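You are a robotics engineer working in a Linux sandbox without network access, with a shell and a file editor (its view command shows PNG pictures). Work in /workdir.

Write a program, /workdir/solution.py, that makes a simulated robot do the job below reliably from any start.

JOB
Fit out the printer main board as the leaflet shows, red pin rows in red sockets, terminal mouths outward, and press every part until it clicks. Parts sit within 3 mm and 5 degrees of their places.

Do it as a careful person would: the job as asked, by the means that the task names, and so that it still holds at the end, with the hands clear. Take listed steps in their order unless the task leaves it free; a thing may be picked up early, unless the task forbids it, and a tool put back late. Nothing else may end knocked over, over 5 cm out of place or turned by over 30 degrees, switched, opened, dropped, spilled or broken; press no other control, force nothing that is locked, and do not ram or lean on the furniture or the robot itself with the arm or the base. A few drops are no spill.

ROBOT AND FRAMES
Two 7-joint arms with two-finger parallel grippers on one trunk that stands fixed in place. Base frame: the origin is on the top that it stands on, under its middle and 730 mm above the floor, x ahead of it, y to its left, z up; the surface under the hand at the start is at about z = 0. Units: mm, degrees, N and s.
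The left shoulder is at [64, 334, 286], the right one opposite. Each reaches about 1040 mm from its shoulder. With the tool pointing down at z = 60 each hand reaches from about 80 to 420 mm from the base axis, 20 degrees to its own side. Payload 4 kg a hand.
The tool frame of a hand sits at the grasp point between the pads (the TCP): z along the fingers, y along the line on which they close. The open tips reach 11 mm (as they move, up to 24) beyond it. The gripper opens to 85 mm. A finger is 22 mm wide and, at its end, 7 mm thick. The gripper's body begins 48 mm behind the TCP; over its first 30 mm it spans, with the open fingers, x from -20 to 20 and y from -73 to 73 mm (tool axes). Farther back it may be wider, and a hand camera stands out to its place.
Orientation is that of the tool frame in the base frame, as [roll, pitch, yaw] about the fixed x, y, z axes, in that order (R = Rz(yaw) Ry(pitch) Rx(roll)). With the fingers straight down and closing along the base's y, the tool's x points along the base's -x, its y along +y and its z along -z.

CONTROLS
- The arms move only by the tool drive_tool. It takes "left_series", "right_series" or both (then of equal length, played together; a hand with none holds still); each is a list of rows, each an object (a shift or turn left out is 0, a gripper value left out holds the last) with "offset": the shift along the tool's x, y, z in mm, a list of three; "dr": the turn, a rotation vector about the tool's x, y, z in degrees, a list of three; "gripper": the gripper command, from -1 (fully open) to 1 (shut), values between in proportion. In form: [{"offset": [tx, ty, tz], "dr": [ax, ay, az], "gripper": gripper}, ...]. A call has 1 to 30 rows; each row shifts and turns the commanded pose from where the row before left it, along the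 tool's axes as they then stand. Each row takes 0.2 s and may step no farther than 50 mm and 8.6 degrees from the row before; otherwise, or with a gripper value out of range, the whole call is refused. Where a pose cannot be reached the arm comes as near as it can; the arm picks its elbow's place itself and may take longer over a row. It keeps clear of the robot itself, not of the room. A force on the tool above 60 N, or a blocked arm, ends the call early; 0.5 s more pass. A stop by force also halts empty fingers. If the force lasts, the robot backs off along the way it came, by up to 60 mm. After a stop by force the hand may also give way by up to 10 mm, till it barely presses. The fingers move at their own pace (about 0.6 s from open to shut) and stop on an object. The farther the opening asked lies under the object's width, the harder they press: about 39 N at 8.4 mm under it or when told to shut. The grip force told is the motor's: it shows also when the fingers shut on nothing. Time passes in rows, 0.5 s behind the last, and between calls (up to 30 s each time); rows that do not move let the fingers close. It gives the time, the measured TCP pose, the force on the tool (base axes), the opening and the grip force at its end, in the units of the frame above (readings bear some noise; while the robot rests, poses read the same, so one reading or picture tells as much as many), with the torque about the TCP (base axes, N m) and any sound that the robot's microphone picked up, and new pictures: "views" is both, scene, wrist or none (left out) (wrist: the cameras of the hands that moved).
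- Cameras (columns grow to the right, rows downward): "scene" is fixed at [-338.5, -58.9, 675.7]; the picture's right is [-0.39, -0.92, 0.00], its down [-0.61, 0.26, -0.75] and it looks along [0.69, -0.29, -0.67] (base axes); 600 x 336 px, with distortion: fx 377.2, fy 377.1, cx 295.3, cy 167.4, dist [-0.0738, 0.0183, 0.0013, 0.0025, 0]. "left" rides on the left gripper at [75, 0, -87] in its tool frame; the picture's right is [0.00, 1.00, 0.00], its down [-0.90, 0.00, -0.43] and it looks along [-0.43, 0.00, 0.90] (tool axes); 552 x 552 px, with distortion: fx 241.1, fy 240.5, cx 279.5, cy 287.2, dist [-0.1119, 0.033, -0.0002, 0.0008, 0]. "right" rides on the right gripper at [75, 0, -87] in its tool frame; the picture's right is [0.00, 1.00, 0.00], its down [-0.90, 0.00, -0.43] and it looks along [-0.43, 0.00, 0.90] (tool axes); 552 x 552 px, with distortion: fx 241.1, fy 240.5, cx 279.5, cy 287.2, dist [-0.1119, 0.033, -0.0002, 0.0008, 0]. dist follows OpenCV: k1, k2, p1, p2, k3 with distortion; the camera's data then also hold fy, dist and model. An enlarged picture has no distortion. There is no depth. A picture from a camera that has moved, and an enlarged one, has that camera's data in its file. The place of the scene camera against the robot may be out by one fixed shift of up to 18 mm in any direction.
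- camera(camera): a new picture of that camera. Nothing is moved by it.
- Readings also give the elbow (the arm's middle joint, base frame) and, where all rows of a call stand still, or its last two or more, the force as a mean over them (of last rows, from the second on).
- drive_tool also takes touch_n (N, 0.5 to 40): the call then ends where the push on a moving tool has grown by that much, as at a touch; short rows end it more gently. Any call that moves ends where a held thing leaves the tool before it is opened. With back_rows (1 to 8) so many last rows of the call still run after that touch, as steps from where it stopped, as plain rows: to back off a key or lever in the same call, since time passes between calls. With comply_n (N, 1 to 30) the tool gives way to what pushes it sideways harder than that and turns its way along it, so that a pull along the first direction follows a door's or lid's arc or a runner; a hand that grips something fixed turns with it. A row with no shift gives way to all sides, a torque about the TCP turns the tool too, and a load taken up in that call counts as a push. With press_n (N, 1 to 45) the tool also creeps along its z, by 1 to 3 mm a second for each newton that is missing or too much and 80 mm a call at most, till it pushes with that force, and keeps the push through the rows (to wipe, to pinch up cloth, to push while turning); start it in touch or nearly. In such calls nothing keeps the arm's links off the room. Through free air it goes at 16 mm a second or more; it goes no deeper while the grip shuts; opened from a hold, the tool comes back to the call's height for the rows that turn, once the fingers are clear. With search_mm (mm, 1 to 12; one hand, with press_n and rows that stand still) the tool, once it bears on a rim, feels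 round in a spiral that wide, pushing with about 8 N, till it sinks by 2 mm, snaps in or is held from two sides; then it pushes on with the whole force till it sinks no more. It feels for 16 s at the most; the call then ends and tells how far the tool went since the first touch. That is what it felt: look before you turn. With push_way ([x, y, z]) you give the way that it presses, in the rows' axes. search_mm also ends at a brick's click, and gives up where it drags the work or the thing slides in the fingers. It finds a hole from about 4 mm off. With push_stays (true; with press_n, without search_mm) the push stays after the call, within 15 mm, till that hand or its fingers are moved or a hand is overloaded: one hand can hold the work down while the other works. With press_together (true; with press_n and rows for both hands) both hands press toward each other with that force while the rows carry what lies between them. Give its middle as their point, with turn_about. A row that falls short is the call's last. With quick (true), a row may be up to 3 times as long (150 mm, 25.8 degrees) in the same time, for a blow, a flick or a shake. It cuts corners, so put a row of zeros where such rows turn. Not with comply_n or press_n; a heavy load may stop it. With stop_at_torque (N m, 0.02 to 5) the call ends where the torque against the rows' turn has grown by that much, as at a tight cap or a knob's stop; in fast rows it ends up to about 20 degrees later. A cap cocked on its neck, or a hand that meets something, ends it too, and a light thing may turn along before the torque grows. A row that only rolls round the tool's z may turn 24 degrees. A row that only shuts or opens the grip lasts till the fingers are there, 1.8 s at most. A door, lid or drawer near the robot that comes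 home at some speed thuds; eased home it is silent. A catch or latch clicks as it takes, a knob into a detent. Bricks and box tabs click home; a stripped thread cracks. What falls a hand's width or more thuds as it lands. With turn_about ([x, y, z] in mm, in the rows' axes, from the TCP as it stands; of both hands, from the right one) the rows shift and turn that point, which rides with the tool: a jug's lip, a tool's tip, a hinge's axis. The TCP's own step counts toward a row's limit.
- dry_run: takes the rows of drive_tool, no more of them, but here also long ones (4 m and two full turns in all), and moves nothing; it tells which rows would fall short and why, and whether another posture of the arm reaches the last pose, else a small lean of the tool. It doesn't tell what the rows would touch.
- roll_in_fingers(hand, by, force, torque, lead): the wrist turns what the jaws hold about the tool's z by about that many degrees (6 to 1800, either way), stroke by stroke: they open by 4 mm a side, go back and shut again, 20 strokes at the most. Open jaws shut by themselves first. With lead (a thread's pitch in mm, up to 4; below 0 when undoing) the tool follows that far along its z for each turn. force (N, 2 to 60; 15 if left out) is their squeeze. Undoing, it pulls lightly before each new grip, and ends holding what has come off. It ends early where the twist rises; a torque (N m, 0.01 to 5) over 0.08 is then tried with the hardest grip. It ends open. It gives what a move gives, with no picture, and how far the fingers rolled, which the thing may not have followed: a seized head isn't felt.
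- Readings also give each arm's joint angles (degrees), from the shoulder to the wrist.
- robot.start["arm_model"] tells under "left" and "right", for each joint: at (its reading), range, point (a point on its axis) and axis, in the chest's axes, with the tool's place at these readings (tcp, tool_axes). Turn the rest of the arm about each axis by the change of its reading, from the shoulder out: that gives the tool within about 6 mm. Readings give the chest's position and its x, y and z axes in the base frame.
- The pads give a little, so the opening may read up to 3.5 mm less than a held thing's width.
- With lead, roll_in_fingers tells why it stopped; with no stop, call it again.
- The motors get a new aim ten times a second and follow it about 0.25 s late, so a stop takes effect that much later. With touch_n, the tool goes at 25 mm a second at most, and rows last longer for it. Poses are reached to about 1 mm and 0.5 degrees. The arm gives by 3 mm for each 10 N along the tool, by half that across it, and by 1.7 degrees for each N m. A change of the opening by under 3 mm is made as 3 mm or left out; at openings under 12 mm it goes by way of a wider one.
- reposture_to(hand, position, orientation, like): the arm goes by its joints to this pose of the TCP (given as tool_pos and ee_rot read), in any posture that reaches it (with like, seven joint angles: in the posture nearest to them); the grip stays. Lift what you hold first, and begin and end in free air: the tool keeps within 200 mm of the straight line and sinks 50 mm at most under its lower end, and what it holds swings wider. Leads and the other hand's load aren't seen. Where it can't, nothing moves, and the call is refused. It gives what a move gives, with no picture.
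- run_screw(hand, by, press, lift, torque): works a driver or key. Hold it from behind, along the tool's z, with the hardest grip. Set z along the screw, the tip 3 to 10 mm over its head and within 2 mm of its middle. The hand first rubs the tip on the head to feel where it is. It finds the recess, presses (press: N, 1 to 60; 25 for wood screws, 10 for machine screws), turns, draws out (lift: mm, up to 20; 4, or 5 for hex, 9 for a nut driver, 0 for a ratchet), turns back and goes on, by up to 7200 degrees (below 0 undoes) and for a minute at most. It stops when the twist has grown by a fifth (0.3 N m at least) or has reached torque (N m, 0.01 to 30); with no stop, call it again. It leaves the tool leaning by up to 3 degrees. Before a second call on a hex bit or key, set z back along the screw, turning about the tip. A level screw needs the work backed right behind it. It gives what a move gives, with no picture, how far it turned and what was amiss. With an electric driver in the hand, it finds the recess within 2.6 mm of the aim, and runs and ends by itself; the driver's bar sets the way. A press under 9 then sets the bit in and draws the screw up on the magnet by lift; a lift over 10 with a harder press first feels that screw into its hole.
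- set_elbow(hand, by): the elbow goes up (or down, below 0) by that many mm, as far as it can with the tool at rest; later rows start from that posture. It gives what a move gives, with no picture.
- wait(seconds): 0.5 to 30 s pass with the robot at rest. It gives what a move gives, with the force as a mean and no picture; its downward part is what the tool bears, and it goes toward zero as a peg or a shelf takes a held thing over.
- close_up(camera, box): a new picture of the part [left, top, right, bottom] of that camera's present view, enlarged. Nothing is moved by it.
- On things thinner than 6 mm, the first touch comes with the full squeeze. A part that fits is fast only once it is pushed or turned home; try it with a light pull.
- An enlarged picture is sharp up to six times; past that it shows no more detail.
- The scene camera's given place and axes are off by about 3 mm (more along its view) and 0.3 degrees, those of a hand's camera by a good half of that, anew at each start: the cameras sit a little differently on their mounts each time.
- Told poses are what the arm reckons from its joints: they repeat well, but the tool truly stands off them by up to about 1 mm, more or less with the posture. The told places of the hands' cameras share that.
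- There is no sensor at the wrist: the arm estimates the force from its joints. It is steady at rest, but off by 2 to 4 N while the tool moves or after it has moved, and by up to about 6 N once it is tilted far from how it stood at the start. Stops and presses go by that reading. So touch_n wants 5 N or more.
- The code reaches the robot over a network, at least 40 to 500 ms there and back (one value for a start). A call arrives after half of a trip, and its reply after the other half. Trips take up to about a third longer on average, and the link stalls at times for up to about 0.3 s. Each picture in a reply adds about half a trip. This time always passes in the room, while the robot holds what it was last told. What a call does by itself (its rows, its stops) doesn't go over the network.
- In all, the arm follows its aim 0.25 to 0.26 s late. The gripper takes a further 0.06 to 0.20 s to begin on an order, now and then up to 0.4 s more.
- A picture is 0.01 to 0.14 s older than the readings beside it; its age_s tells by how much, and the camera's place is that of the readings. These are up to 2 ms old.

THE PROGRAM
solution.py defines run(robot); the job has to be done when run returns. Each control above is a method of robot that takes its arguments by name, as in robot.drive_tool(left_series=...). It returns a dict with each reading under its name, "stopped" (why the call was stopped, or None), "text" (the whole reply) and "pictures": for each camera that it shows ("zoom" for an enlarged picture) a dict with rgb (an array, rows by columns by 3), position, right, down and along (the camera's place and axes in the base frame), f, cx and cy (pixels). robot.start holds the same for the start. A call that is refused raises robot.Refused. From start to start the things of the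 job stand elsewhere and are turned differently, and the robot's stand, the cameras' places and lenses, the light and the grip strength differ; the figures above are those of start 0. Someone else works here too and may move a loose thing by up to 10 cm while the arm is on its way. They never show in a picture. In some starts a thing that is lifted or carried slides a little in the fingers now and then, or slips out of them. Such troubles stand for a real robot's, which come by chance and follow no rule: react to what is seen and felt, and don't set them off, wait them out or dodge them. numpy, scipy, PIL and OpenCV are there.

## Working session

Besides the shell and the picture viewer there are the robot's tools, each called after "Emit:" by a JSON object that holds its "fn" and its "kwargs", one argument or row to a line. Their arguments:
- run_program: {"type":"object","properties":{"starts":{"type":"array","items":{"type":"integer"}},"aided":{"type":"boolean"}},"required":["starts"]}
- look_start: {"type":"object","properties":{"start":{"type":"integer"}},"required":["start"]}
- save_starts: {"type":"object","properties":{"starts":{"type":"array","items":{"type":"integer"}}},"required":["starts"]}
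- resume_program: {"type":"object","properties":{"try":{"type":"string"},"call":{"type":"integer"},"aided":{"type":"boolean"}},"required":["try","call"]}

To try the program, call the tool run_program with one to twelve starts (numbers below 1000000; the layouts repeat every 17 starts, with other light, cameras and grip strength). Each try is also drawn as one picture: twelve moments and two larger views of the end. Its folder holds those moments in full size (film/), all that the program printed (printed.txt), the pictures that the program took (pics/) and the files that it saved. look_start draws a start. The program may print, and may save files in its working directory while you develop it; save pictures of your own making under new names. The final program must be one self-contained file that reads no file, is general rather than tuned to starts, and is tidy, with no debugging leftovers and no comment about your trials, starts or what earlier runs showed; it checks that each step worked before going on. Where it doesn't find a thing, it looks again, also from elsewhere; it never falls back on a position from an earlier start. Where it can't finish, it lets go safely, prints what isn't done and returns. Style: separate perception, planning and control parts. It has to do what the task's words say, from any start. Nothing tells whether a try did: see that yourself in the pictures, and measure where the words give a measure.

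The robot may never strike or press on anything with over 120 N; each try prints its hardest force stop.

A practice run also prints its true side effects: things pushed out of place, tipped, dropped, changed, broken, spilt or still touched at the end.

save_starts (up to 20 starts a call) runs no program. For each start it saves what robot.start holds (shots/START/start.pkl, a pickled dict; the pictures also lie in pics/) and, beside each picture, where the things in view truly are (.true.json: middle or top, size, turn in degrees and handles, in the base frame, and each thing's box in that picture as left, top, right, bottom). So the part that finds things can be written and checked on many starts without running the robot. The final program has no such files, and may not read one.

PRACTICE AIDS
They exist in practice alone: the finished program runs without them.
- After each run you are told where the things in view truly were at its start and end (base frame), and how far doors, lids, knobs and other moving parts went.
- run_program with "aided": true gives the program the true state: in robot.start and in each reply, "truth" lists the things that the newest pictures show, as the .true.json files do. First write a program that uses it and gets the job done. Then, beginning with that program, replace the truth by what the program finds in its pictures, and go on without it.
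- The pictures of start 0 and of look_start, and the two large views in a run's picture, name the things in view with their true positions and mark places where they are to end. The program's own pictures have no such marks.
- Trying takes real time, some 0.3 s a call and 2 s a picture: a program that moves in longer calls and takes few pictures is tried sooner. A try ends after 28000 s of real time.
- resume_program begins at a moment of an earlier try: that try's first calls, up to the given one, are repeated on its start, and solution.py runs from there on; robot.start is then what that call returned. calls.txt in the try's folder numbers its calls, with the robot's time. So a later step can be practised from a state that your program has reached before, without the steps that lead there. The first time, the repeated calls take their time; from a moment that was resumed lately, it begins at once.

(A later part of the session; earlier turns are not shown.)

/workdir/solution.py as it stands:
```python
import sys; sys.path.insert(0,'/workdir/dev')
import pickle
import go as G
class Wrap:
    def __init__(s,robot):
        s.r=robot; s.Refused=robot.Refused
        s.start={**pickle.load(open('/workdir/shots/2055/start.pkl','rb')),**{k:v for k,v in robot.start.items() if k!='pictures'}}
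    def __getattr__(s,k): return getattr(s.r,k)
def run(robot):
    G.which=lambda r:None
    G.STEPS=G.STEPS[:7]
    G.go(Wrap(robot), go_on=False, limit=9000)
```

```bash
cd /workdir; cp dev/solution_038.py solution.py; f=$(find runs/041_start2055 -name trace.txt); grep -n "PLAN\|SETBACK\|rec stepper\|SEAT" $f | head -40 | cut -c1-190; n=$(grep -n "PLAN" $f | head -1 | cut -d: -f1); sed -n "$n,+32p" $f | cut -c1-200
```

```text
78:  # rec stepper driver 2 [ 41. -65.  16.] m 0.87 s 0.75 True err [ 0.39 -0.5   1.22] tilt 104/104
95:  # rec stepper driver 2 [ 69. -86.  16.] m 0.51 s 0.25 True err [ 0.93  0.62 -5.33] tilt 99/104
108:  # rec stepper driver 3 [ 72. -92.   2.] m 0.61 s 0.64 True err [ 0.62 -0.05  0.63] tilt 104/104
121:  # rec stepper driver 2 [151.  97.  16.] m 0.38 s 0.25 True err [-71.16 162.8  -28.87] tilt 68/0
190:  # rec stepper driver 2 [445. 119.  16.] m 0.27 s 0.15 True err [121.07   3.64 -36.69] tilt 175/0
194:  # PLAN stepper driver stepper driver t104 l w13 s82 -22>71 [200  23] c20.2 [ 32. -64.   7.] 3s
207:  # SETBACK a call of reposture_to was refused: it found no way there; nothing moved
226:  # PLAN stepper driver stepper driver t0 l w13 s0 -0>-0 board c2.5 [201.  23.  23.] 0s
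314:  # SETBACK the stepper driver does not go into its seat
325:  # SETBACK the stepper driver does not go into its seat
343:  # rec stepper driver 2 [351.  42.  16.] m 0.87 s 0.79 True err [ 1.15 -0.41  0.21] tilt 1/0
354:  # rec stepper driver 2 [324.  42.  16.] m 0.35 s 0.21 True err [ -4.82   9.1  -27.57] tilt 97/0
365:  # rec stepper driver 2 [199.  27.  16.] m 0.86 s 0.84 True err [ 1.65 -0.74  0.81] tilt 0/0
378:  # rec stepper driver 2 [201.  24.  23.] m 0.00 s 0.82 True err [ 1.75 -0.55  0.36] tilt 0/0
395:  # rec stepper driver 2 [379.  29.  16.] m 0.77 s 0.58 True err [ 1.22 -0.52  0.74] tilt 1/0
406:  # rec stepper driver 2 [326.  29.  16.] m 0.74 s 0.62 True err [ 0.16 -0.37  2.68] tilt 1/0
478:  # SETBACK the stepper driver is not home in its seat
494:  # rec stepper driver 2 [316.  28.  16.] m 0.81 s 0.66 True err [ 1.07 -0.37  1.26] tilt 0/0
567:  # SETBACK the stepper driver is not home in its seat
583:  # rec stepper driver 2 [317.  28.  16.] m 0.81 s 0.67 True err [ 1.53 -0.1   1.19] tilt 0/0
589:  # PLAN stepper driver stepper driver t0 l w13 s0 -0>0 board c2.3 [317.  34.  37.] 0s
604:  # SETBACK the main board is not where it was
614:  # SETBACK the main board is not where it was
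646:  # rec stepper driver 2 [311.  31.  16.] m 0.71 s 0.66 True err [ 0.91 -0.09  2.24] tilt 1/0
652:  # PLAN stepper driver stepper driver t0 l w13 s15 15>15 board c4.0 [317.  34.  38.] 1s
666:  # SETBACK the main board is not where it was
674:  # SETBACK the main board is not where it was
703:  # rec stepper driver 2 [314.  28.  16.] m 0.77 s 0.67 True err [ 1.45 -0.07  0.35] tilt 1/0
709:  # PLAN stepper driver stepper driver t0 l w13 s15 -15>-15 board c3.8 [317.  34.  36.] 1s
724:  # SETBACK the main board is not where it was
732:  # SETBACK the main board is not where it was
764:  # rec stepper driver 2 [310.  30.  16.] m 0.76 s 0.62 True err [1.83 0.   1.64] tilt 1/0
770:  # PLAN stepper driver stepper driver t0 l w13 s15 -15>-15 board c3.8 [317.  34.  38.] 1s
791:  # SETBACK the main board is not where it was
800:  # SETBACK the main board is not where it was
830:  # rec stepper driver 2 [325.  38.  16.] m 0.82 s 0.57 True err [0.86 0.44 0.92] tilt 2/0
836:  # PLAN stepper driver stepper driver t0 l w13 s15 15>15 board c3.8 [318.  34.  37.] 1s
852:  # SETBACK the main board is not where it was
860:  # SETBACK the main board is not where it was
890:  # rec stepper driver 2 [315.  29.  16.] m 0.75 s 0.67 True err [1.53 0.48 0.62] tilt 1/0
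  # PLAN stepper driver stepper driver t104 l w13 s82 -22>71 [200  23] c20.2 [ 32. -64.   7.] 3s
120 t1369.5 r594 reposture r   -> p[ 229.6 -669.6  340. ] F[-0.2  1.1 -3. ] gap 26.9 
121 t1370.5 r596 reposture l   -> p[247.9 149.9 349.5] F[-0.6 -0.6 -0.3] gap 26.9 
122 t1372.3 r598 reposture l   -> p[215.3 120.2 320.6] F[-1.1  2.8  2. ] gap 26.9 
123 t1379.1 r609 reposture l   -> p[-15.6 -88.  117.7] F[ 1.1 -0.8  0.8] gap 26.9 
124 t1379.1 r610 close_up l  {'box': [234, 198, 326, 290]} -> p[-15.6 -88.  117.7] F[ 1.1 -0.8  0.8] gap 26.9 
    {'5.87 times; it has an f, cx and cy of its own': ''}
  # track stepper driver m 0.90 s 0.82  step [-0.2, 1.2, 0.24] [-0.1, 0.0, 0.2] err [ 1.63 -0.31  0.27] tilt 104/104 pre [ 0.39 -0.5   0.14] tilt 104/104
125 t1380.4 r612 drive_too l 1 rows [ 0.24 -1.14 -0.18] g[] {'touch_n': 9.0} -> p[-14.2 -88.1 117.9] F[-0.2 -1.2  0.9] gap 26.9 
126 t1385.7 r621 drive_too l 23 rows [33.62  0.37 83.48] g[] {'touch_n': 9.0} -> p[-13.4 -88.6  28.2] F[-0.8 -1.6  0.7] gap 26.9 
127 t1386.9 r623 drive_too l 1 rows [0 0 0] g[1.0]  -> p[-13.5 -88.7  28.3] F[ 0.4 -1.9  2.2] gap 12.9 
128 t1390.0 r627 drive_too l 12 rows [-33.58  -0.37 -83.38] g[]  -> p[-13.9 -88.8 117.9] F[ 0.4 -0.8 -3. ] gap 12.9 
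129 t1392.7 r631 reposture l   -> p[ 45.7 -94.8 179.7] F[-3.2 -0.1 -1.3] gap 12.9 
  # SETBACK a call of reposture_to was refused: it found no way there; nothing moved
130 t1395.8 r637 reposture l   -> p[ 234.2 -117.8  176.3] F[-0.6  2.8  0. ] gap 12.9 
131 t1399.5 r642 reposture l   -> p[ 158.7 -113.8  227.5] F[-1.2  2.2  0.4] gap 12.9 
132 t1402.9 r649 reposture l   -> p[ 167.2 -108.    85.2] F[-3.7  1.8  1.1] gap 12.9 
133 t1402.9 r650 close_up l  {'box': [234, 290, 326, 382]} -> p[ 167.2 -108.    85.2] F[-3.7  1.8  1.1] gap 12.9 
    {'5.85 times; it has an f, cx and cy of its own': ''}
  # track stepper driver m 0.85 s 0.64  step [-0.17, 0.04, -0.33] [0.3, 0.1, -0.3] err [ 0.95  0.45 -0.24] tilt 12/12 pre [0.85 0.25 0.05] tilt 12/12
134 t1404.1 r652 drive_too l 1 rows [-0.04 -0.02 -0.06] g[] {'touch_n': 9.0} -> p[ 167.2 -108.3   85.4] F[-3.7  1.8  0.9] gap 12.9 
135 t1406.6 r656 drive_too l 9 rows [-32.05   0.    11.35] g[] {'touch_n': 9.0} -> p[ 167.  -108.5   51.1] F[-4.1  1.8  2.1] gap 12.9 
136 t1408.9 r661 drive_too l 14 rows [-13.2    0.     4.67] g[] {'touch_n': 6.0} -> p[ 167.3 -108.7   46.2] F[-3.5  3.6  3.4] gap 12.9 stopped in row 8 (left hand): the force on the tool changed by as
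    {'stopped in row 8 (left hand)': "the force on the tool changed by as much as was asked; the commanded pose now lies on the row's line, as far along as the tool got"}
137 t1410.0 r664 drive_too l 1 rows [0 0 0] g[0.38]  -> p[ 167.2 -108.6   46. ] F[-3.5  3.9  2.5] gap 26.0 
138 t1411.6 r667 drive_too l 5 rows [ 36.97   0.   -13.09] g[]  -> p[ 166.8 -107.7   85.5] F[-3.2  4.2  1.1] gap 26.0 
139 t1411.6 r667 close_up l  {'box': [233, 320, 325, 412]} -> p[ 166.8 -107.7   85.5] F[-3.2  4.2  1.1] gap 26.0 
    {'5.72 times; it has an f, cx and cy of its own': ''}
  # track stepper driver m 0.84 s 0.81  step [-2.89, -0.39, -0.0] [-0.0, -0.0, -0.1] err [ 1.47  0.64 -0.  ] tilt 0/0 pre [ 0.34 -2.06  0.  ] tilt 0/0
140 t1411.6 r669 camera l   -> p[ 166.8 -107.7   85.5] F[-3.2  4.2  1.1] gap 26.0 
    {'taken': ''}
  # leaflet 1.00 ref 1.00
  # PLAN stepper driver stepper driver t0 l w13 s0 -0>-0 board c2.5 [201.  23.  23.] 0s
```

```bash
cd /workdir; ls; ls dev | head -150; cmp solution.py dev/solution_038.py && echo same; wc -l src/*.py; nproc
```

```text
dev
pics
runs
shots
solution.py
src
start0
v
__pycache__
a.txt
b.txt
b3_0.pkl
b3_7.pkl
board.pkl
board2.pkl
build.py
cal.pkl
cal_0.pkl
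cal_8.pkl
cat0.py
col.pkl
collect.py
dbg.py
dim2.py
dim_bridge.pkl
dim_driver.pkl
dim_fan.pkl
dim_green.pkl
dim_orange.pkl
dim_radio.pkl
dim_red.pkl
dim_yellow.pkl
dims.py
e1.py
e10.py
e11.py
e12.py
e13.py
e14.py
e15.py
e16.py
e17.py
e18.py
e19.py
e2.py
e20.py
e21.py
e3.py
e4.py
e5.py
e6.py
e7.py
e8.py
e9.py
ed.py
explore.py
fake.py
go.py
go0.sh
hard.pkl
kp.py
lib.py
loc_0.pkl
loc_8.pkl
log.py
m_board.py
m_board2.py
m_board3.py
m_parts.py
m_parts2.py
map_a.txt
map_b.txt
mk2.py
mkworld.py
mon.sh
mon.txt
mouth.pkl
nofree.pkl
o.png
o1.png
pl_32_383.pkl
pl_32_453.pkl
pl_49_395.pkl
pl_a.txt
poses.pkl
probe1.py
rep0.py
seats.py
see0.py
sheet.py
snaps.py
solution_027.py
solution_038.py
src_bak1
src_bak10
src_bak11
src_bak12
src_bak13
src_bak14
src_bak2
src_bak3
src_bak4
src_bak5
src_bak6
src_bak7
src_bak8
src_bak9
st.py
stub.py
sw.py
t1.py
t10.py
t11.py
t12.py
t13.py
t14.py
t15.py
t16.py
t17.py
t18.py
t19.py
t2.py
t20.py
t21.py
t22.py
t23.py
t24.py
t25.py
t26.py
t27.py
t28.py
t29.py
t3.py
t30.py
t31.py
t32.py
t33.py
t34.py
t35.py
t36.py
t37.py
t38.py
t39.py
t4.py
t40.py
t41.py
t42.py
t43.py
t44.py
t45.py
t46.py
t47.py
t48.py
t49.py
t5.py
t50.py
t51.log
t51.py
same
    95 src/00_head.py
    88 src/05_boxes.py
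    78 src/07_shape.py
    67 src/10_robot.py
   141 src/12_parts.py
   110 src/20_view.py
   306 src/25_fit.py
   329 src/27_find.py
   130 src/30_world.py
    70 src/40_kin.py
   192 src/45_motion.py
    61 src/47_sight.py
   184 src/50_grips.py
   396 src/55_plan.py
   180 src/60_arm.py
    86 src/65_crew.py
   167 src/70_scout.py
   336 src/80_handler.py
    94 src/90_job.py
  3110 total
2
```

```bash
cd /workdir/dev; cat sw.py; cat stub.py; cat build.py; cat t91.py; diff solution_038.py lib.py
```

```text
import sys; sys.path.insert(0,'/workdir/dev')
from go import *
import go as G
def sweeps(robot):
    def fill(f,seat):
        fails=[]
        for k in range(4 if 'fuse' in seat.kind.name else 2):
            try:
                f.scout.provide(seat.kind); f.world.settle(); P=Planner(f.crew,seat,fails); part=f.world.loose(seat.kind)[0]
                t=cheapest([(0,P.swept(part,0))])
                if not t: print(seat.kind.name,'none'); return
                fails.append(t); before=part.pose; way=unit((t.put.tool-t.pick.tool)[:3,3])
                msg='%s %s way in part %s tool %s'%(seat.kind.name[:6],desc(t),(way@before[:3,:3]).round(1),(way@t.pick.tool[:3,:3]).round(1))
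                f.handler.carry_out(t,True)
                print(msg,'-> off %.1f mm %.0f deg'%(np.linalg.norm(part.middle-apply(t.goal,part.kind.shape.middle)),angle_between(part.pose,t.goal)))
            except Setback as e: print(msg,'SETBACK',e); f.scout.note_astray(e.astray)
    Fitter.fill=fill
    go(robot,{3:[7,6,8],4:[6,7,0],1:[7,9,5],11:[6,7]})
import sys; sys.path.insert(0,'/workdir/dev')
from go import go
def run(robot): go(robot, go_on=False, limit=9000)
import glob,sys,re
src='\n\n\n'.join(open(f).read().strip('\n') for f in sorted(glob.glob('/workdir/src/*.py')))+'\n'
src=re.sub(r'\n{4,}','\n\n\n',src)
open('/workdir/dev/lib.py','w').write(src)
if len(sys.argv)>1: open('/workdir/solution.py','w').write(src)
from t_plan import *
import lib
def run(s):
    w=world(s); c=Crew(Fake(s),w); rows=[]; t00=time.time()
    for a in c.arms.values(): c.link.robot.set(a.name,c.parked[a.name]); c.link.readings.update(c.link.robot.r)
    tops=[]; sw=0; fails=0; n=0; tp=0; cost=0
    for seat in STEPS:
        if not w.loose(seat.kind): continue
        for k in range(8):
            t=Planner(c,seat).next_transfer()
            if not t: print(s,'NONE',seat.kind.name); break
            n+=1; a=t.arm; cost+=t.cost; n0=c.link.robot.n; t0=time.time()
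            a.set_opening(t.grip.opening)
            try: c.travel(a,t.pick.posture)
            except Setback as e: fails+=1; print(s,seat.kind.name,e)
            tp=max(tp,time.time()-t0)
            sw+=c.link.robot.n-n0+len(t.way or [])
            if t.way: tops.append(a.reach.kin.forward(np.array(t.way))[2][:,2,3].max())
            c.link.robot.set(a.name,t.put.posture); c.link.readings.update(c.link.robot.r)
            if t.seat is seat: t.part.pose=t.goal; t.part.seat=seat; break
            t.part.pose=t.goal if t.seat else w.settled(t.part.kind,laid_flat(t.part.kind,t.goal))
    print('S',lib.SWAY,s,'transfers',n,'cost %.0f'%cost,'swings',sw,'fails',fails,'top mean %.0f max %.0f'%(np.mean(tops),max(tops)),'time %.0f worst travel %.1f'%(time.time()-t00,tp),flush=True)
lib.SWAY=float(sys.argv[1])
for s in sys.argv[2:]: run(int(s))
1240c1240
<         self.room = cell_boxes() + Boxes.spanning([(-2000, 2000, -2000, 2000, -50, 0)])
---
>         self.cell, self.bench = cell_boxes(), Boxes.spanning([(-2000, 2000, -2000, 2000, -50, 0)])
1243c1243
<         self.leeway = 0.0           # by which the margins of the leaflet and the work board are cut, if there is no other way
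---
>         self.leeway = 0.0           # by which the margins of cell, leaflet and work board are cut, if there is no other way
1302c1302
<         fixed = self.room + self.leaflet.grown(-self.leeway)
---
>         fixed = self.bench + (self.cell + self.leaflet).grown(-self.leeway)
2169,2173c2169,2175
<             pick = self.stop(arm, tool, hand, part, [Z])
<             put = pick and self.stop(arm, track[-1] @ tool, hand, part, [Z], pick.posture)
<             if put and arm.reach.follow(pick.posture, moved(put.tool, pick.height * Z)) is not None:
<                 stroke = sort(arm, part, Grip(inverse(tool) @ part.pose, 0, 0, False), pick, put, track[-1] @ part.pose, cost)
<                 yield stroke.cost, stroke
---
>             for way in (Z, -tool[:3, 2]):
>                 pick = self.stop(arm, tool, hand, part, [way])
>                 put = pick and self.stop(arm, track[-1] @ tool, hand, part, [way], pick.posture)
>                 if put and arm.reach.follow(pick.posture, moved(put.tool, put.height * way)) is not None:
>                     stroke = sort(arm, part, Grip(inverse(tool) @ part.pose, 0, 0, False), pick, put, track[-1] @ part.pose, cost)
>                     yield stroke.cost, stroke
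>                     return
2189c2191,2192
<             tilts = (0, np.eye(3)), (1, turn(across, 12)), (2, turn(way, 8)), (2, turn(way, -8))
---
>             tilts = [(0, np.eye(3)), (1, turn(across, 12)), (2, turn(way, 8)), (2, turn(way, -8))]
>             tilts += [(5 + lean / 10, turn(axis, lean)) for axis in (way, -way, across, -across) for lean in (24, 36, 48)]
2200c2203,2204
<         tools = [(abs(lean) / 15, top @ on_finger_tips(yaw, lean)) for yaw in range(0, 360, 15) for lean in (12, -12, 20, -20, 32, -32)]
---
>         tools = [(lean / 15, top @ on_finger_tips(yaw, sign * lean))
>                  for yaw in range(0, 360, 15) for lean in (12, 20, 32, 46) for sign in (1, -1)]
2225c2229,2230
<     points = (hand_boxes(0).corners() - tip_reach(0) * Z) @ R.T
---
>     corners = (finger_boxes(0).corners().reshape(-1, 8, 3) - tip_reach(0) * Z) @ R.T
>     points = np.linspace(corners[:, :, None], corners[:, None], 16).reshape(-1, 3)
2227c2232,2233
<     return frame(R, foot - (low @ way).max() * way - low[:, 2].min() * Z) @ shift(z=-tip_reach(0))
---
>     front = low[low @ way > (low @ way).max() - 0.3].mean(axis=0)
>     return frame(R, foot - (*front[:2], low[:, 2].min())) @ shift(z=-tip_reach(0))
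2433c2439
<         self.parked = {name: arm.reach.postures(PARKED[name], world.room)[0][0] for name, arm in self.arms.items()}
---
>         self.parked = {name: arm.reach.postures(PARKED[name], world.obstacles())[0][0] for name, arm in self.arms.items()}
2859c2865
<         way = unit((end - arm.aim)[:3, 3])
---
>         way, arm.stop = unit((end - arm.aim)[:3, 3]), transfer.put
2868a2875
>         arm.stop = transfer.put
```

```bash
cd /workdir/dev; export OMP_NUM_THREADS=1; (timeout 500 python3 t91.py 14 3 4 > /tmp/a.txt 2>&1 &) ; timeout 500 python3 t91.py 14 15 11; sleep 5; cat /tmp/a.txt; cat go.py
```

```text
S 14.0 15 transfers 25 cost 407 swings 186 fails 0 top mean 116 max 140 time 45 worst travel 1.6
S 14.0 11 transfers 25 cost 356 swings 170 fails 0 top mean 121 max 180 time 33 worst travel 1.3
S 14.0 3 transfers 24 cost 301 swings 145 fails 0 top mean 114 max 136 time 35 worst travel 1.5
"""dev runner: the real program with logging"""
import sys; sys.path.insert(0,'/workdir/dev')
from log import *
from t_plan import desc
import copy,traceback
def which(robot):
    for n in range(17):
        s=pickle.load(open(f'/workdir/shots/{n}/start.pkl','rb'))
        if np.allclose(s['left_tool_pos'],robot.start['left_tool_pos'],atol=0.3) and np.allclose(s['right_tool_pos'],robot.start['right_tool_pos'],atol=0.3): return n
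def slim(v):
    v=copy.copy(v); v.__dict__.pop('smooth',None); v.rgb=cv2.imencode('.jpg',v.rgb,[1,97])[1]; return v
def go(robot,plans={},go_on=True,limit=5400,fake={}):
    f=Fitter(robot); s=which(robot); c=f.crew; steps=STEPS
    if s in plans:
        w,c=restore(robot,s); f.world,f.crew=w,c; f.scout=Scout(c); f.handler=Handler(c,f.scout); steps=[STEPS[i] for i in plans[s]]
        f.survey=lambda:[c.rise(a) for a in c.arms.values()]
    if s in fake:
        b=w.the(BOARD); b.pose=moved(b.pose@frame(turn(Z,fake[s][2])),(*fake[s][:2],0))
    tr=Trace(c); tr.limit=limit; tap=Tap(c.link); keep=open('keep.pkl','wb')
    def dump(*x): pickle.dump((tr.n,)+x,keep); keep.flush()
    track0,rec0,mis0,next0,fill0,init0=lib.track,lib.recognise,lib.misplacement,Planner.next_transfer,f.fill,Setback.__init__
    def track(kind,T,view,axes,sway,others,steps=None):
        r=track0(kind,T,view,axes,sway,others,steps); dump('track',kind.name,T,slim(view),axes,sway,others,r.pose,r.match,r.support)
        tr.say('track',kind.name,'m %.2f s %.2f'%(r.match,r.support),'' if r.as_expected else 'FAIL','step',pose6(inverse(T)@r.pose),tap.err(kind,r.pose)+' pre '+tap.err(kind,T)[4:]); return r
    def rec(kind,views,place,others=Boxes()):
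        r=rec0(kind,views,place,others); dump('rec',kind.name,place,[slim(v) for v in views],others,r.pose,r.match,r.support)
        tr.say('rec',kind.name,len(views),bench(place),'m %.2f s %.2f'%(r.match,r.support),r.clear,tap.err(kind,r.pose)); return r
    def mis(kind,T):
        r=mis0(kind,T)
        if r[0]<15 and abs(r[1])<30: tr.say('rel',pose6(T),'aside %.2f'%r[0])
        return r
    def nxt(p):
        t0=time.process_time(); t=next0(p); tr.say('PLAN',p.seat.kind.name,t and t.part.kind.name,t and desc(t),t and bench(t.part.middle),'%.0fs'%(time.process_time()-t0))
        dump('plan',STEPS.index(p.seat),[(x.kind.name,x.pose,x.seat and STEPS.index(x.seat)) for x in f.world.things],f.world.leaflet); return t
    hm0=LeafletWatch.has_moved
    def hm(W,v):
        T=W.pose; b=W.best(v,1,T,0,0)[1]; r=hm0(W,v); tr.say('LEAFLET MOVED' if r else 'leaflet','%.2f ref %.2f'%(b,np.mean(W.patterns[1]!=0)),*((bench(T[:3,3]),bench(W.pose[:3,3]),angle_between(T,W.pose)) if r else ())); return r
    LeafletWatch.has_moved=hm
    fs0=lib.find_shifted
    def fs(*a):
        r=fs0(*a); tr.say('SHIFTED m %.2f s %.2f'%(r.match,r.support),tap.err(BOARD,r.pose),'pre',tap.err(BOARD,a[1])); return r
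    lib.find_shifted=fs
    def init(e,m,*a): init0(e,m,*a); tr.say('SETBACK',m)
    lib.track,lib.recognise,lib.misplacement,Planner.next_transfer,Setback.__init__=track,rec,mis,nxt,init
    try:
        if f.survey():
            for seat in steps:
                if seat.carrier is BRIDGE and not f.is_filled(STEPS[-2]): break
                f.fill(seat); tr.say('SEAT',seat.kind.name,f.is_filled(seat))
                if not f.is_filled(seat) and not go_on: break
    except Exception: tr.say(traceback.format_exc()); print(traceback.format_exc()[-600:])
    finally: f.finish()
    print('layout',s,'calls',tr.n,'t %.0f cpu %.0f real %.0f'%(c.link.readings['t'],time.process_time(),time.time()-tr.t0))
```

```bash
cd /workdir; cat src/55_plan.py
```

```text
# ======================================================================
# Planning: transfers
# ======================================================================

ONE_MORE = 4.0          # the cost of any transfer besides the one into the seat
LAST_RESORT = 30.0      # that of a rough grip; a sweep, a drag, or moving a neighbour out of the way, costs yet more
SWEEP_HEIGHT, SWEEP_GAP = 1.3, 2.0      # of the finger tips above the level in a sweep, and from the part before and after it


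class Stop:
    """A tool pose at which a part is taken or left; it is reached from a posture that lies by a height along a way from it."""

    def __init__(self, tool, way, height, posture, strain):
        self.tool, self.way, self.height, self.posture, self.cost = tool, way, height, posture, strain_cost(strain)


class Transfer:
    """One arm takes a part in one grip and leaves it at a goal pose: on a level, or in a carrier's seat."""

    def __init__(self, arm, part, grip, pick, put, goal, cost, seat=None, carrier=None):
        self.arm, self.part, self.grip, self.pick, self.put, self.goal = arm, part, grip, pick, put, goal
        self.seat, self.carrier = seat, carrier
        self.cost = cost + pick.cost + put.cost + joint_travel(pick.posture, put.posture) / 2
        self.way = None         # the postures that carry the part from above the pick to above the put


class Sweep(Transfer):
    """The shut fingers come down beside a part, and push it along the level that it lies on."""


class Drag(Transfer):
    """The shut fingers bear on a part with the edge of their pads, and draw it along the level that it lies on."""


def strain_cost(strain):
    return 0.4 * strain


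def cheapest(options):
    """Best-first search. An option is a cost with a transfer, or a least cost with a generator of finer options."""
    heap, order = [], itertools.count()
    while not isinstance(options, Transfer):
        for cost, option in options:
            if np.isfinite(cost):
                heapq.heappush(heap, (cost, next(order), option))
        if not heap:
            return None
        options = heapq.heappop(heap)[2]
    return options


class Planner:
    """Finds the next transfer toward filling a seat, in the world as it is known just now."""

    def __init__(self, crew, seat, failures=()):
        self.crew, self.world, self.seat, self.failures = crew, crew.world, seat, failures
        self.arms, self.carrier = list(crew.arms.values()), self.world.the(seat.carrier)
        self.free_spots, self.lying_poses = functools.cache(self.free_spots), functools.cache(self.lying_poses)

    def next_transfer(self):
        parts = self.world.loose(self.seat.kind)
        return cheapest([(0, self.into_seat(part)) for part in parts] + [(2 * ONE_MORE, self.detours(parts))])

    def loose_near(self, places, reach):
        return [thing for thing in self.world.loose() if thing.kind is not BRIDGE
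                and any(0 < np.linalg.norm(thing.middle - place) < reach + thing.kind.shape.radius for place in places)]

    def detours(self, parts):
        """Ways to get some parts to where they can be taken for the seat, or to clear the seat if it is hemmed in."""
        if any(self.next_steps):
            yield from ((2 * ONE_MORE, self.onto_level(part)) for part in parts)
            neighbours = self.loose_near([part.middle for part in parts], 45)
        else:
            parts, neighbours = self.loose_near([apply(self.carrier.pose, self.seat.poses[0][:3, 3])], 60), []
        sweep_cost, drag_cost = (share * LAST_RESORT + ONE_MORE * sum(isinstance(failure, sort) for failure in self.failures)
                                 for sort, share in ((Sweep, 1.75), (Drag, 2)))
        yield from ((LAST_RESORT, self.into_the_open(part, LAST_RESORT)) for part in parts)
        yield from ((sweep_cost, self.swept(part, sweep_cost)) for part in parts)
        yield from ((drag_cost, self.dragged(part, drag_cost)) for part in parts)
        yield from ((2.4 * LAST_RESORT, self.into_the_open(thing, 2.4 * LAST_RESORT)) for thing in neighbours)

    def obstacles(self, *without):
        return sum((arm.reach.base for arm in self.arms), self.world.obstacles(*without))

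    def stop(self, arm, T, boxes, part, ways, near=None):
        """How an arm, with boxes that ride with its tool, comes to the pose T along one of some ways; None if it can't."""
        obstacles, all_round = self.crew.obstacles(arm, part), self.crew.obstacles(arm) + self.world.unexplored
        postures = arm.reach.postures(T, obstacles, near)[0][:4]
        for way in ways if len(postures) else ():
            heights = np.arange(20, 141, 10)
            raised = boxes.at([moved(T, height * way) for height in heights])
            passes, stays = (raised.clearances(others + arm.reach.base, 15).reshape(len(heights), -1).min(axis=1) > room
                             for others, room in ((obstacles, 1.5), (all_round, TRAVEL_MARGIN + 2)))
            for height in heights[np.logical_and.accumulate(passes) & stays][:1]:
                for q, strain in zip(postures, arm.reach.strain(postures)):
                    for share in (0.5, 1):
                        q = None if q is None else arm.reach.follow(q, moved(T, share * height * way))
                    if q is not None and arm.reach.slack(q[None], all_round)[0] > 0:
                        return Stop(T, way, height, q, strain)
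        return None

    def pick_stop(self, arm, part, grip):
        T = part.pose @ grip.tool
        return self.stop(arm, T, grip.hand(True), part, ways_out(T))

    def put_stop(self, arm, kind, grip, goal, part=None, way=None, near=None):
        T = goal @ grip.tool
        return self.stop(arm, T, grip.hand(False) + kind.solid.at(grip.hold), part, ways_out(T) if way is None else [way], near)

    def carried(self, transfer):
        """A transfer with its way through the air, if there is one; the higher that is, the more it costs."""
        arm, part, grip = transfer.arm, transfer.part, transfer.grip
        transfer.way = arm.reach.path(transfer.pick.posture, transfer.put.posture, self.crew.obstacles(arm, part) + self.world.unexplored,
                                      hand_boxes(grip.width) + part.kind.solid.at(grip.hold), LOW_WAYS)
        if transfer.way:
            yield transfer.cost + max(arm.reach.kin.forward(np.array(transfer.way))[2][:, 2, 3].max() - 150, 0) / 100, transfer

    def families(self, part, grips, which, extra):
        """Some grips on a part by families: the least cost in each, its most promising grips and their costs so far."""
        up = part.pose[2, :3]
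        room = grips.heights(which, up) + part.pose[2, 3]
        room[:, :2] -= self.world.level_under(part.solid.corners()).min()
        costs = grips.costs[which] + extra + lean_cost(-grips.tools[which, :3, 2] @ up)
        for failure in self.failures:
            if failure.part.kind is part.kind:
                costs += ONE_MORE * (np.sum(grips.holds[which, :3, :3] * failure.grip.hold[:3, :3], axis=(1, 2)) > 2.95)
        over_bench = costs + crowding_cost(np.minimum(room, 6))
        room[:, 2:] -= WORK_BOARD_SIZE[2]
        over_board = costs + crowding_cost(np.minimum(room, 6))
        few = np.union1d(grips.best_of_families(which, over_bench, 30), grips.best_of_families(which, over_board, 40))
        for family in np.unique(grips.families[which[few]]):
            some = few[grips.families[which[few]] == family]
            yield over_bench[some].min(), which[some], costs[some]

    def sockets(self):
        """The ways into the seat: the part's pose in it, the grips that can put it there and their costs."""
        return [(self.carrier.pose @ pose, *seat_grips(self.seat, index)) for index, pose in enumerate(self.seat.poses)]

    def seat_crowding(self, which, goal, part=None):
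        grips, way = grips_of(self.seat.kind), goal[:3, 2]
        return (grips.crowding(which, goal, self.obstacles(part, self.carrier), False, way)
                + grips.crowding(which, goal, self.carrier.solid, False, way) / 4)

    def into_seat(self, part):
        grips = grips_of(part.kind)

        def by_family(which, costs, goal):
            costs = costs + grips.crowding(which, part.pose, self.obstacles(part), True) + self.seat_crowding(which, goal, part)
            for arm in self.arms:
                yield costs.min(), by_arm(arm, grips[which[costs.argmin()]], costs.min(), goal)

        def by_arm(arm, grip, cost, goal):
            pick = self.pick_stop(arm, part, grip)
            put = pick and self.put_stop(arm, part.kind, grip, goal, part, goal[:3, 2], pick.posture)
            if put:
                transfer = Transfer(arm, part, grip, pick, put, goal, cost, self.seat, self.carrier)
                yield transfer.cost, self.carried(transfer)

        for goal, allowed, extra in self.sockets():
            for least, which, costs in self.families(part, grips, allowed, extra):
                yield least + 1.5, by_family(which, costs, goal)

    def last_steps(self, taking):
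        """The best grips into the seat, given each grip's cost of taking the part: cost, grip and arms."""
        grips, options, steps = grips_of(self.seat.kind), [], []
        for goal, which, costs in self.sockets():
            costs = costs + grips.costs[which] + taking[which]
            few = grips.best_of_families(which, costs, 12)
            which, costs = which[few], costs[few] + self.seat_crowding(which[few], goal)
            options += [(costs[i], grips[which[i]], goal) for i in grips.best_of_families(which, costs, 1)]
        for cost, grip, goal in sorted(options, key=lambda option: option[0]):
            if steps and cost > min(step[0] for step in steps) + 1.5:
                break
            puts = [(arm, self.put_stop(arm, self.seat.kind, grip, goal, way=goal[:3, 2])) for arm in self.arms]
            steps += [(cost + put.cost, grip, [arm]) for arm, put in puts if put]
        return steps

    def next_steps(self):
        """For each side that the part may lie on, the best grips to go on with: cost of all that follows, grip, arms."""
        grips = grips_of(self.seat.kind)
        steps = last = [self.last_steps(taking) for taking, _, _ in grips.on_sides]
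        for _ in range(2):
            onward = [putting + min((step[0] for step in some), default=np.inf)
                      for (_, putting, _), some in zip(grips.on_sides, steps)]
            steps = []
            for (taking, _, _), own in zip(grips.on_sides, last):
                costs = ONE_MORE + 3 + grips.costs + taking + np.min(onward, axis=0)
                some = own + [(costs[i], grips[i], self.arms) for i in grips.best_of_families(grips.every, costs, 1)[:4]]
                some.sort(key=lambda step: step[0])
                steps.append([step for step in some[:6] if step[0] < some[0][0] + 2])
        return steps

    def free_spots(self, part):
        """Places on the work board with room to set a part down, and their costs."""
        board, (length, width, height) = self.world.the(WORK_BOARD), WORK_BOARD_SIZE
        spots = apply(board.pose, [(x, y, height) for x in np.arange(-length / 2 + 30, length / 2 - 29, 20)
                                   for y in np.arange(-width / 2 + 30, width / 2 - 29, 20)])
        room = (self.world.solids(part, board) + board.solid[1:]).distances(spots).min(axis=1) - min(part.kind.shape.radius, 30)
        costs = 30 / np.clip(room, 1, 45) + np.linalg.norm(spots - part.middle, axis=1) / 400
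        kept = []
        for i in np.argsort(costs):
            if room[i] > 10 and all(np.linalg.norm(spots[i] - spots[k]) > 35 for k in kept):
                kept.append(i)
        return spots[kept], costs[kept]

    def awkwardness(self, arms, part, grip, poses, picking):
        """A rough cost of a grip on a part at each of many poses: how near things are, and how the arm is strained."""
        tools, boxes = poses @ grip.tool, grip.hand(picking)
        room = boxes.at(tools).clearances(self.obstacles(part), 12).reshape(len(tools), len(boxes))
        costs = crowding_cost(np.minimum(room + np.repeat([2, 0], [2, len(boxes) - 2]), 12))
        free = np.isfinite(costs)
        costs[free] += strain_cost(np.min([arm.reach.least_strains(tools[free]) for arm in arms], axis=0))
        return costs

    def spread_out(self, part, R):
        """Poses of a part at the free spots, turned by R and then every way about the vertical, and their costs."""
        (spots, costs), spins = self.free_spots(part), UPRIGHT[::5]
        poses = np.array([lying(part.kind, spin @ R, spot) for spot in spots for spin in spins]).reshape(-1, 4, 4)
        return poses, np.repeat(costs, len(spins))

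    def lying_poses(self, part, side):
        """The best poses of a part on one of its sides to go on from: cost, pose and the step that follows."""
        (poses, costs), steps = self.spread_out(part, aligning(part.kind.rests[side], Z)), self.next_steps[side]
        onward = np.array([costs + cost - 0.5 + self.awkwardness(arms, part, grip, poses, True) for cost, grip, arms in steps])
        costs, which = onward.min(axis=0), onward.argmin(axis=0)
        return [(costs[i], poses[i], steps[which[i]]) for i in np.argsort(costs)[:200] if np.isfinite(costs[i])]

    def onto_level(self, part):
        """Ways to set a part down on a side and at a place from which its seat is nearer."""
        grips = grips_of(part.kind)

        def by_family(side, which, costs, onward):
            costs = costs + grips.crowding(which, part.pose, self.obstacles(part), True)
            best = which[costs.argmin()]
            for arm in self.arms:
                yield costs.min() + onward, by_arm(arm, side, grips[best], grips.on_sides[side][2][best], costs.min())

        def by_arm(arm, side, grip, up, cost):
            pick = self.pick_stop(arm, part, grip)
            places = self.lying_poses(part, side) if pick else ()
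            if places:
                tipped, height = aligning(up, part.kind.rests[side]), WORK_BOARD_SIZE[2]
                goals = np.array([lying(part.kind, T[:3, :3] @ tipped, (*apply(T, part.kind.shape.middle)[:2], height))
                                  for _, T, _ in places])
                costs = cost - 0.5 + self.awkwardness([arm], part, grip, goals, False) + [place[0] for place in places]
                costs[[distance_between(goal, part.pose) < 15 and angle_between(goal, part.pose) < 20 for goal in goals]] = np.inf
                for i in np.argsort(costs)[:12]:
                    yield costs[i] + pick.cost + 0.3, by_goal(arm, grip, pick, goals[i], costs[i], *places[i][1:])

        def by_goal(arm, grip, pick, goal, cost, landed, step):
            put = self.put_stop(arm, part.kind, grip, goal, part, near=pick.posture)
            with self.world.supposing(part, landed):
                leads_on = put and any(self.pick_stop(next_arm, part, step[1]) for next_arm in step[2])
            if leads_on:
                transfer = Transfer(arm, part, grip, pick, put, goal, cost - put.cost)
                yield transfer.cost, self.carried(transfer)

        for side, ((_, putting, _), steps) in enumerate(zip(grips.on_sides, self.next_steps)):
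            for least, which, costs in self.families(part, grips, grips.every, putting + ONE_MORE) if steps else ():
                yield least + steps[0][0] + 1.5, by_family(side, which, costs, steps[0][0] + 1.5)

    def into_the_open(self, part, extra):
        """Ways to take a part in any grip and leave it, no matter how it falls, at a free spot somewhere else."""
        grips = rough_grips(part)

        def by_family(which, costs):
            costs = costs + grips.crowding(which, part.pose, self.obstacles(part), True, -part.pose[:3, :3] @ grips.holds[which[0], 2, :3])
            for arm in self.arms:
                yield costs.min() + 2, by_arm(arm, grips[which[costs.argmin()]], costs.min())

        def by_arm(arm, grip, cost):
            pick = self.pick_stop(arm, part, grip)
            if pick:
                goals, costs = self.spread_out(part, part.pose[:3, :3])
                lowest = (grip.hand(False).at(grip.tool).corners() @ part.pose[2, :3]).min() + goals[:, 2, 3]
                goals[:, 2, 3] += np.maximum(WORK_BOARD_SIZE[2] + 2 - lowest, 0)
                costs = cost + costs + self.awkwardness([arm], part, grip, goals, False)
                costs[np.linalg.norm(goals[:, :3, 3] - part.pose[:3, 3], axis=1) < 70] = np.inf
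                for i in np.argsort(costs)[:12]:
                    yield costs[i] + pick.cost, by_goal(arm, grip, pick, goals[i], costs[i])

        def by_goal(arm, grip, pick, goal, cost):
            put = self.put_stop(arm, part.kind, grip, goal, part, near=pick.posture)
            if put:
                transfer = Transfer(arm, part, grip, pick, put, goal, cost - put.cost)
                yield transfer.cost, self.carried(transfer)

        for least, which, costs in self.families(part, grips, grips.every, extra) if grips else ():
            yield least + 2, by_family(which, costs)

    def tracks(self, part, moves):
        """The best of some moves (length, heading and turn) of a part along its level, to where the pads can take it.

        Each comes with its cost, as a stack of transforms in the base frame.
        """
        grips, middle = grips_of(part.kind), shift(*part.kind.body.at(part.pose).corners().mean(axis=0))
        tracks = np.array([[middle @ frame(turn(Z, share * spin), share * length * turn(Z, heading) @ X) @ inverse(middle)
                            for share in np.linspace(0, 1, 7)] for length, heading, spin in moves])
        room = part.solid.at(shift(z=2) @ tracks).clearances(self.obstacles(part), 3).reshape(*tracks.shape[:2], -1).min(axis=2)
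        stays_level = self.world.level_under((tracks[:, -1] @ middle)[:, :3, 3]) == self.world.level_under(middle[:3, 3])
        free = stays_level & (room.min(axis=1) > np.minimum(room[:, 0], 1) - 1.5)
        if not free.any():
            return []
        tracks, costs = tracks[free], np.abs(moves)[free] @ (1 / 50, 0, 1 / 60) + np.maximum(2 - room[free], 0).mean(axis=1)
        taking = grips.costs + grips.on_sides[np.argmax(np.array(part.kind.rests) @ part.pose[2, :3])][0]
        costs += np.min([taking[i] + self.awkwardness(self.arms, part, grips[i], tracks[:, -1] @ part.pose, True)
                         for i in grips.best_of_families(grips.every, taking, 1)[:24]], axis=0)
        return [(costs[i], tracks[i]) for i in np.argsort(costs)[:12]]

    def strokes(self, sort, part, tools, track, least):
        """Sweeps or drags that take the shut fingers along a track, from one of some tool poses with their costs."""
        hand, obstacles = hand_boxes(0), self.obstacles(part)

        def by_arm(arm, tool, cost):
            for way in (Z, -tool[:3, 2]):
                pick = self.stop(arm, tool, hand, part, [way])
                put = pick and self.stop(arm, track[-1] @ tool, hand, part, [way], pick.posture)
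                if put and arm.reach.follow(pick.posture, moved(put.tool, put.height * way)) is not None:
                    stroke = sort(arm, part, Grip(inverse(tool) @ part.pose, 0, 0, False), pick, put, track[-1] @ part.pose, cost)
                    yield stroke.cost, stroke
                    return

        for extra, tool in tools:
            room = hand.at(track @ tool).clearances(obstacles, 6).reshape(len(track), -1) + 1.5
            repeats = sum(isinstance(failure, sort) and angle_between(failure.pick.tool, tool) < 25 for failure in self.failures)
            cost = least + extra + crowding_cost(room).max() / 2 + ONE_MORE * repeats
            for arm in self.arms:
                yield cost, by_arm(arm, tool, cost)

    def swept(self, part, extra):
        """Ways to push a part along by one of its sides, with the pads flat on that."""
        corners, body = part.kind.shape.boxes.at(part.pose).corners(), part.kind.body.at(part.pose).corners()
        for way in (sign * unit(axis * (1, 1, 0)) for axis in part.pose[:3, :3].T if abs(axis[2]) < 0.4 for sign in (1, -1)):
            heading, across = np.degrees(np.arctan2(way[1], way[0])), np.cross(Z, way)
            foot = ((corners @ way).min() - SWEEP_GAP) * way + (body @ across).mean() * across + (corners[:, 2].min() + SWEEP_HEIGHT) * Z
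            on_pins = (body @ way).min() - (corners @ way).min() > 2
            tilts = [(0, np.eye(3)), (1, turn(across, 12)), (2, turn(way, 8)), (2, turn(way, -8))]
            tilts += [(5 + lean / 10, turn(axis, lean)) for axis in (way, -way, across, -across) for lean in (24, 36, 48)]
            tools = [(4 * on_pins + abs(aside) / 2 + cost,
                      pushing(tilt @ pointing_down(heading + yaw), foot + aside * across, way, np.ptp(corners[:, 2])))
                     for yaw in range(0, 360, 90) for aside in (0, -3, 3) for cost, tilt in tilts]
            moves = [(length, heading + off, spin) for length in (12, 25, 45, 70) for off in range(-24, 25, 8)
                     for spin in (0, -15, 15) if abs(off - spin) < 25]
            yield from ((extra + cost, self.strokes(Sweep, part, tools, track, extra + cost)) for cost, track in self.tracks(part, moves))

    def dragged(self, part, extra):
        """Ways to draw a part along and turn it under the finger tips, in one stroke or more."""
        top = shift(*part.kind.body.at(part.pose).corners()[:, :2].mean(axis=0), part.solid.corners()[:, 2].max())
        tools = [(lean / 15, top @ on_finger_tips(yaw, sign * lean))
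                 for yaw in range(0, 360, 15) for lean in (12, 20, 32, 46) for sign in (1, -1)]
        moves = [move for move in itertools.product((3, 12, 25, 45, 70), range(0, 360, 20), range(-80, 81, 20)) if move[0] > 3 or move[2]]
        for (cost, track), count in itertools.product(self.tracks(part, moves), (1, 2, 3)):
            cost += extra + ONE_MORE * (count - 1)
            yield cost, self.strokes(Drag, part, tools, track[:1 + 6 // count], cost)

    def press_stop(self, part, point):
        """An arm and a stop for pressing a point of a part home with the tips of the shut fingers; None if there is none."""
        options, hand = [], hand_boxes(0)
        for yaw, lean, arm in itertools.product(range(0, 360, 45), (0, 15, -15, 30, -30), self.arms):
            T = part.pose @ shift(*point) @ on_finger_tips(yaw, lean)
            cost = crowding_cost(hand.at(T).clearances(self.obstacles(part), 6)[None])[0] + abs(lean) / 5 + yaw % 90 / 45
            stop = cost < min((option[0] for option in options), default=np.inf) and self.stop(arm, T, hand, part, [part.pose[:3, 2]])
            if stop:
                options.append((cost + stop.cost + joint_travel(stop.posture, arm.posture), arm, stop))
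        return min(options, key=lambda option: option[0])[1:] if options else None


def on_finger_tips(yaw, lean):
    """The tool pose in which the tips of the shut fingers bear on the origin from above: flat, or with an edge if they lean."""
    return frame(pointing_down(yaw, lean)) @ shift(PAD_HALF_WIDTH * np.sign(lean), 0, -tip_reach(0))


def pushing(R, foot, way, height):
    """The tool pose, turned by R, in which the shut fingers stand just behind a foot as seen along a way, up to a height above it."""
    corners = (finger_boxes(0).corners().reshape(-1, 8, 3) - tip_reach(0) * Z) @ R.T
    points = np.linspace(corners[:, :, None], corners[:, None], 16).reshape(-1, 3)
    low = points[points[:, 2] < points[:, 2].min() + height]
    front = low[low @ way > (low @ way).max() - 0.3].mean(axis=0)
    return frame(R, foot - (*front[:2], low[:, 2].min())) @ shift(z=-tip_reach(0))


def ways_out(T):
    """The ways in which a hand at the pose T can leave a part that lies between its pads: upward, or backward."""
    upward = unit(Z - T[2, 1] * T[:3, 1])
    return upward, unit(upward - T[:3, 2]), -T[:3, 2]


def lying(kind, R, spot):
    """The pose of a part, turned by R, whose middle is above a spot and whose lowest corner is level with it."""
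    middle, lowest = R @ kind.shape.middle, (kind.solid.corners() @ R[2]).min()
    return frame(R, np.subtract(spot, (middle[0], middle[1], lowest)))
```

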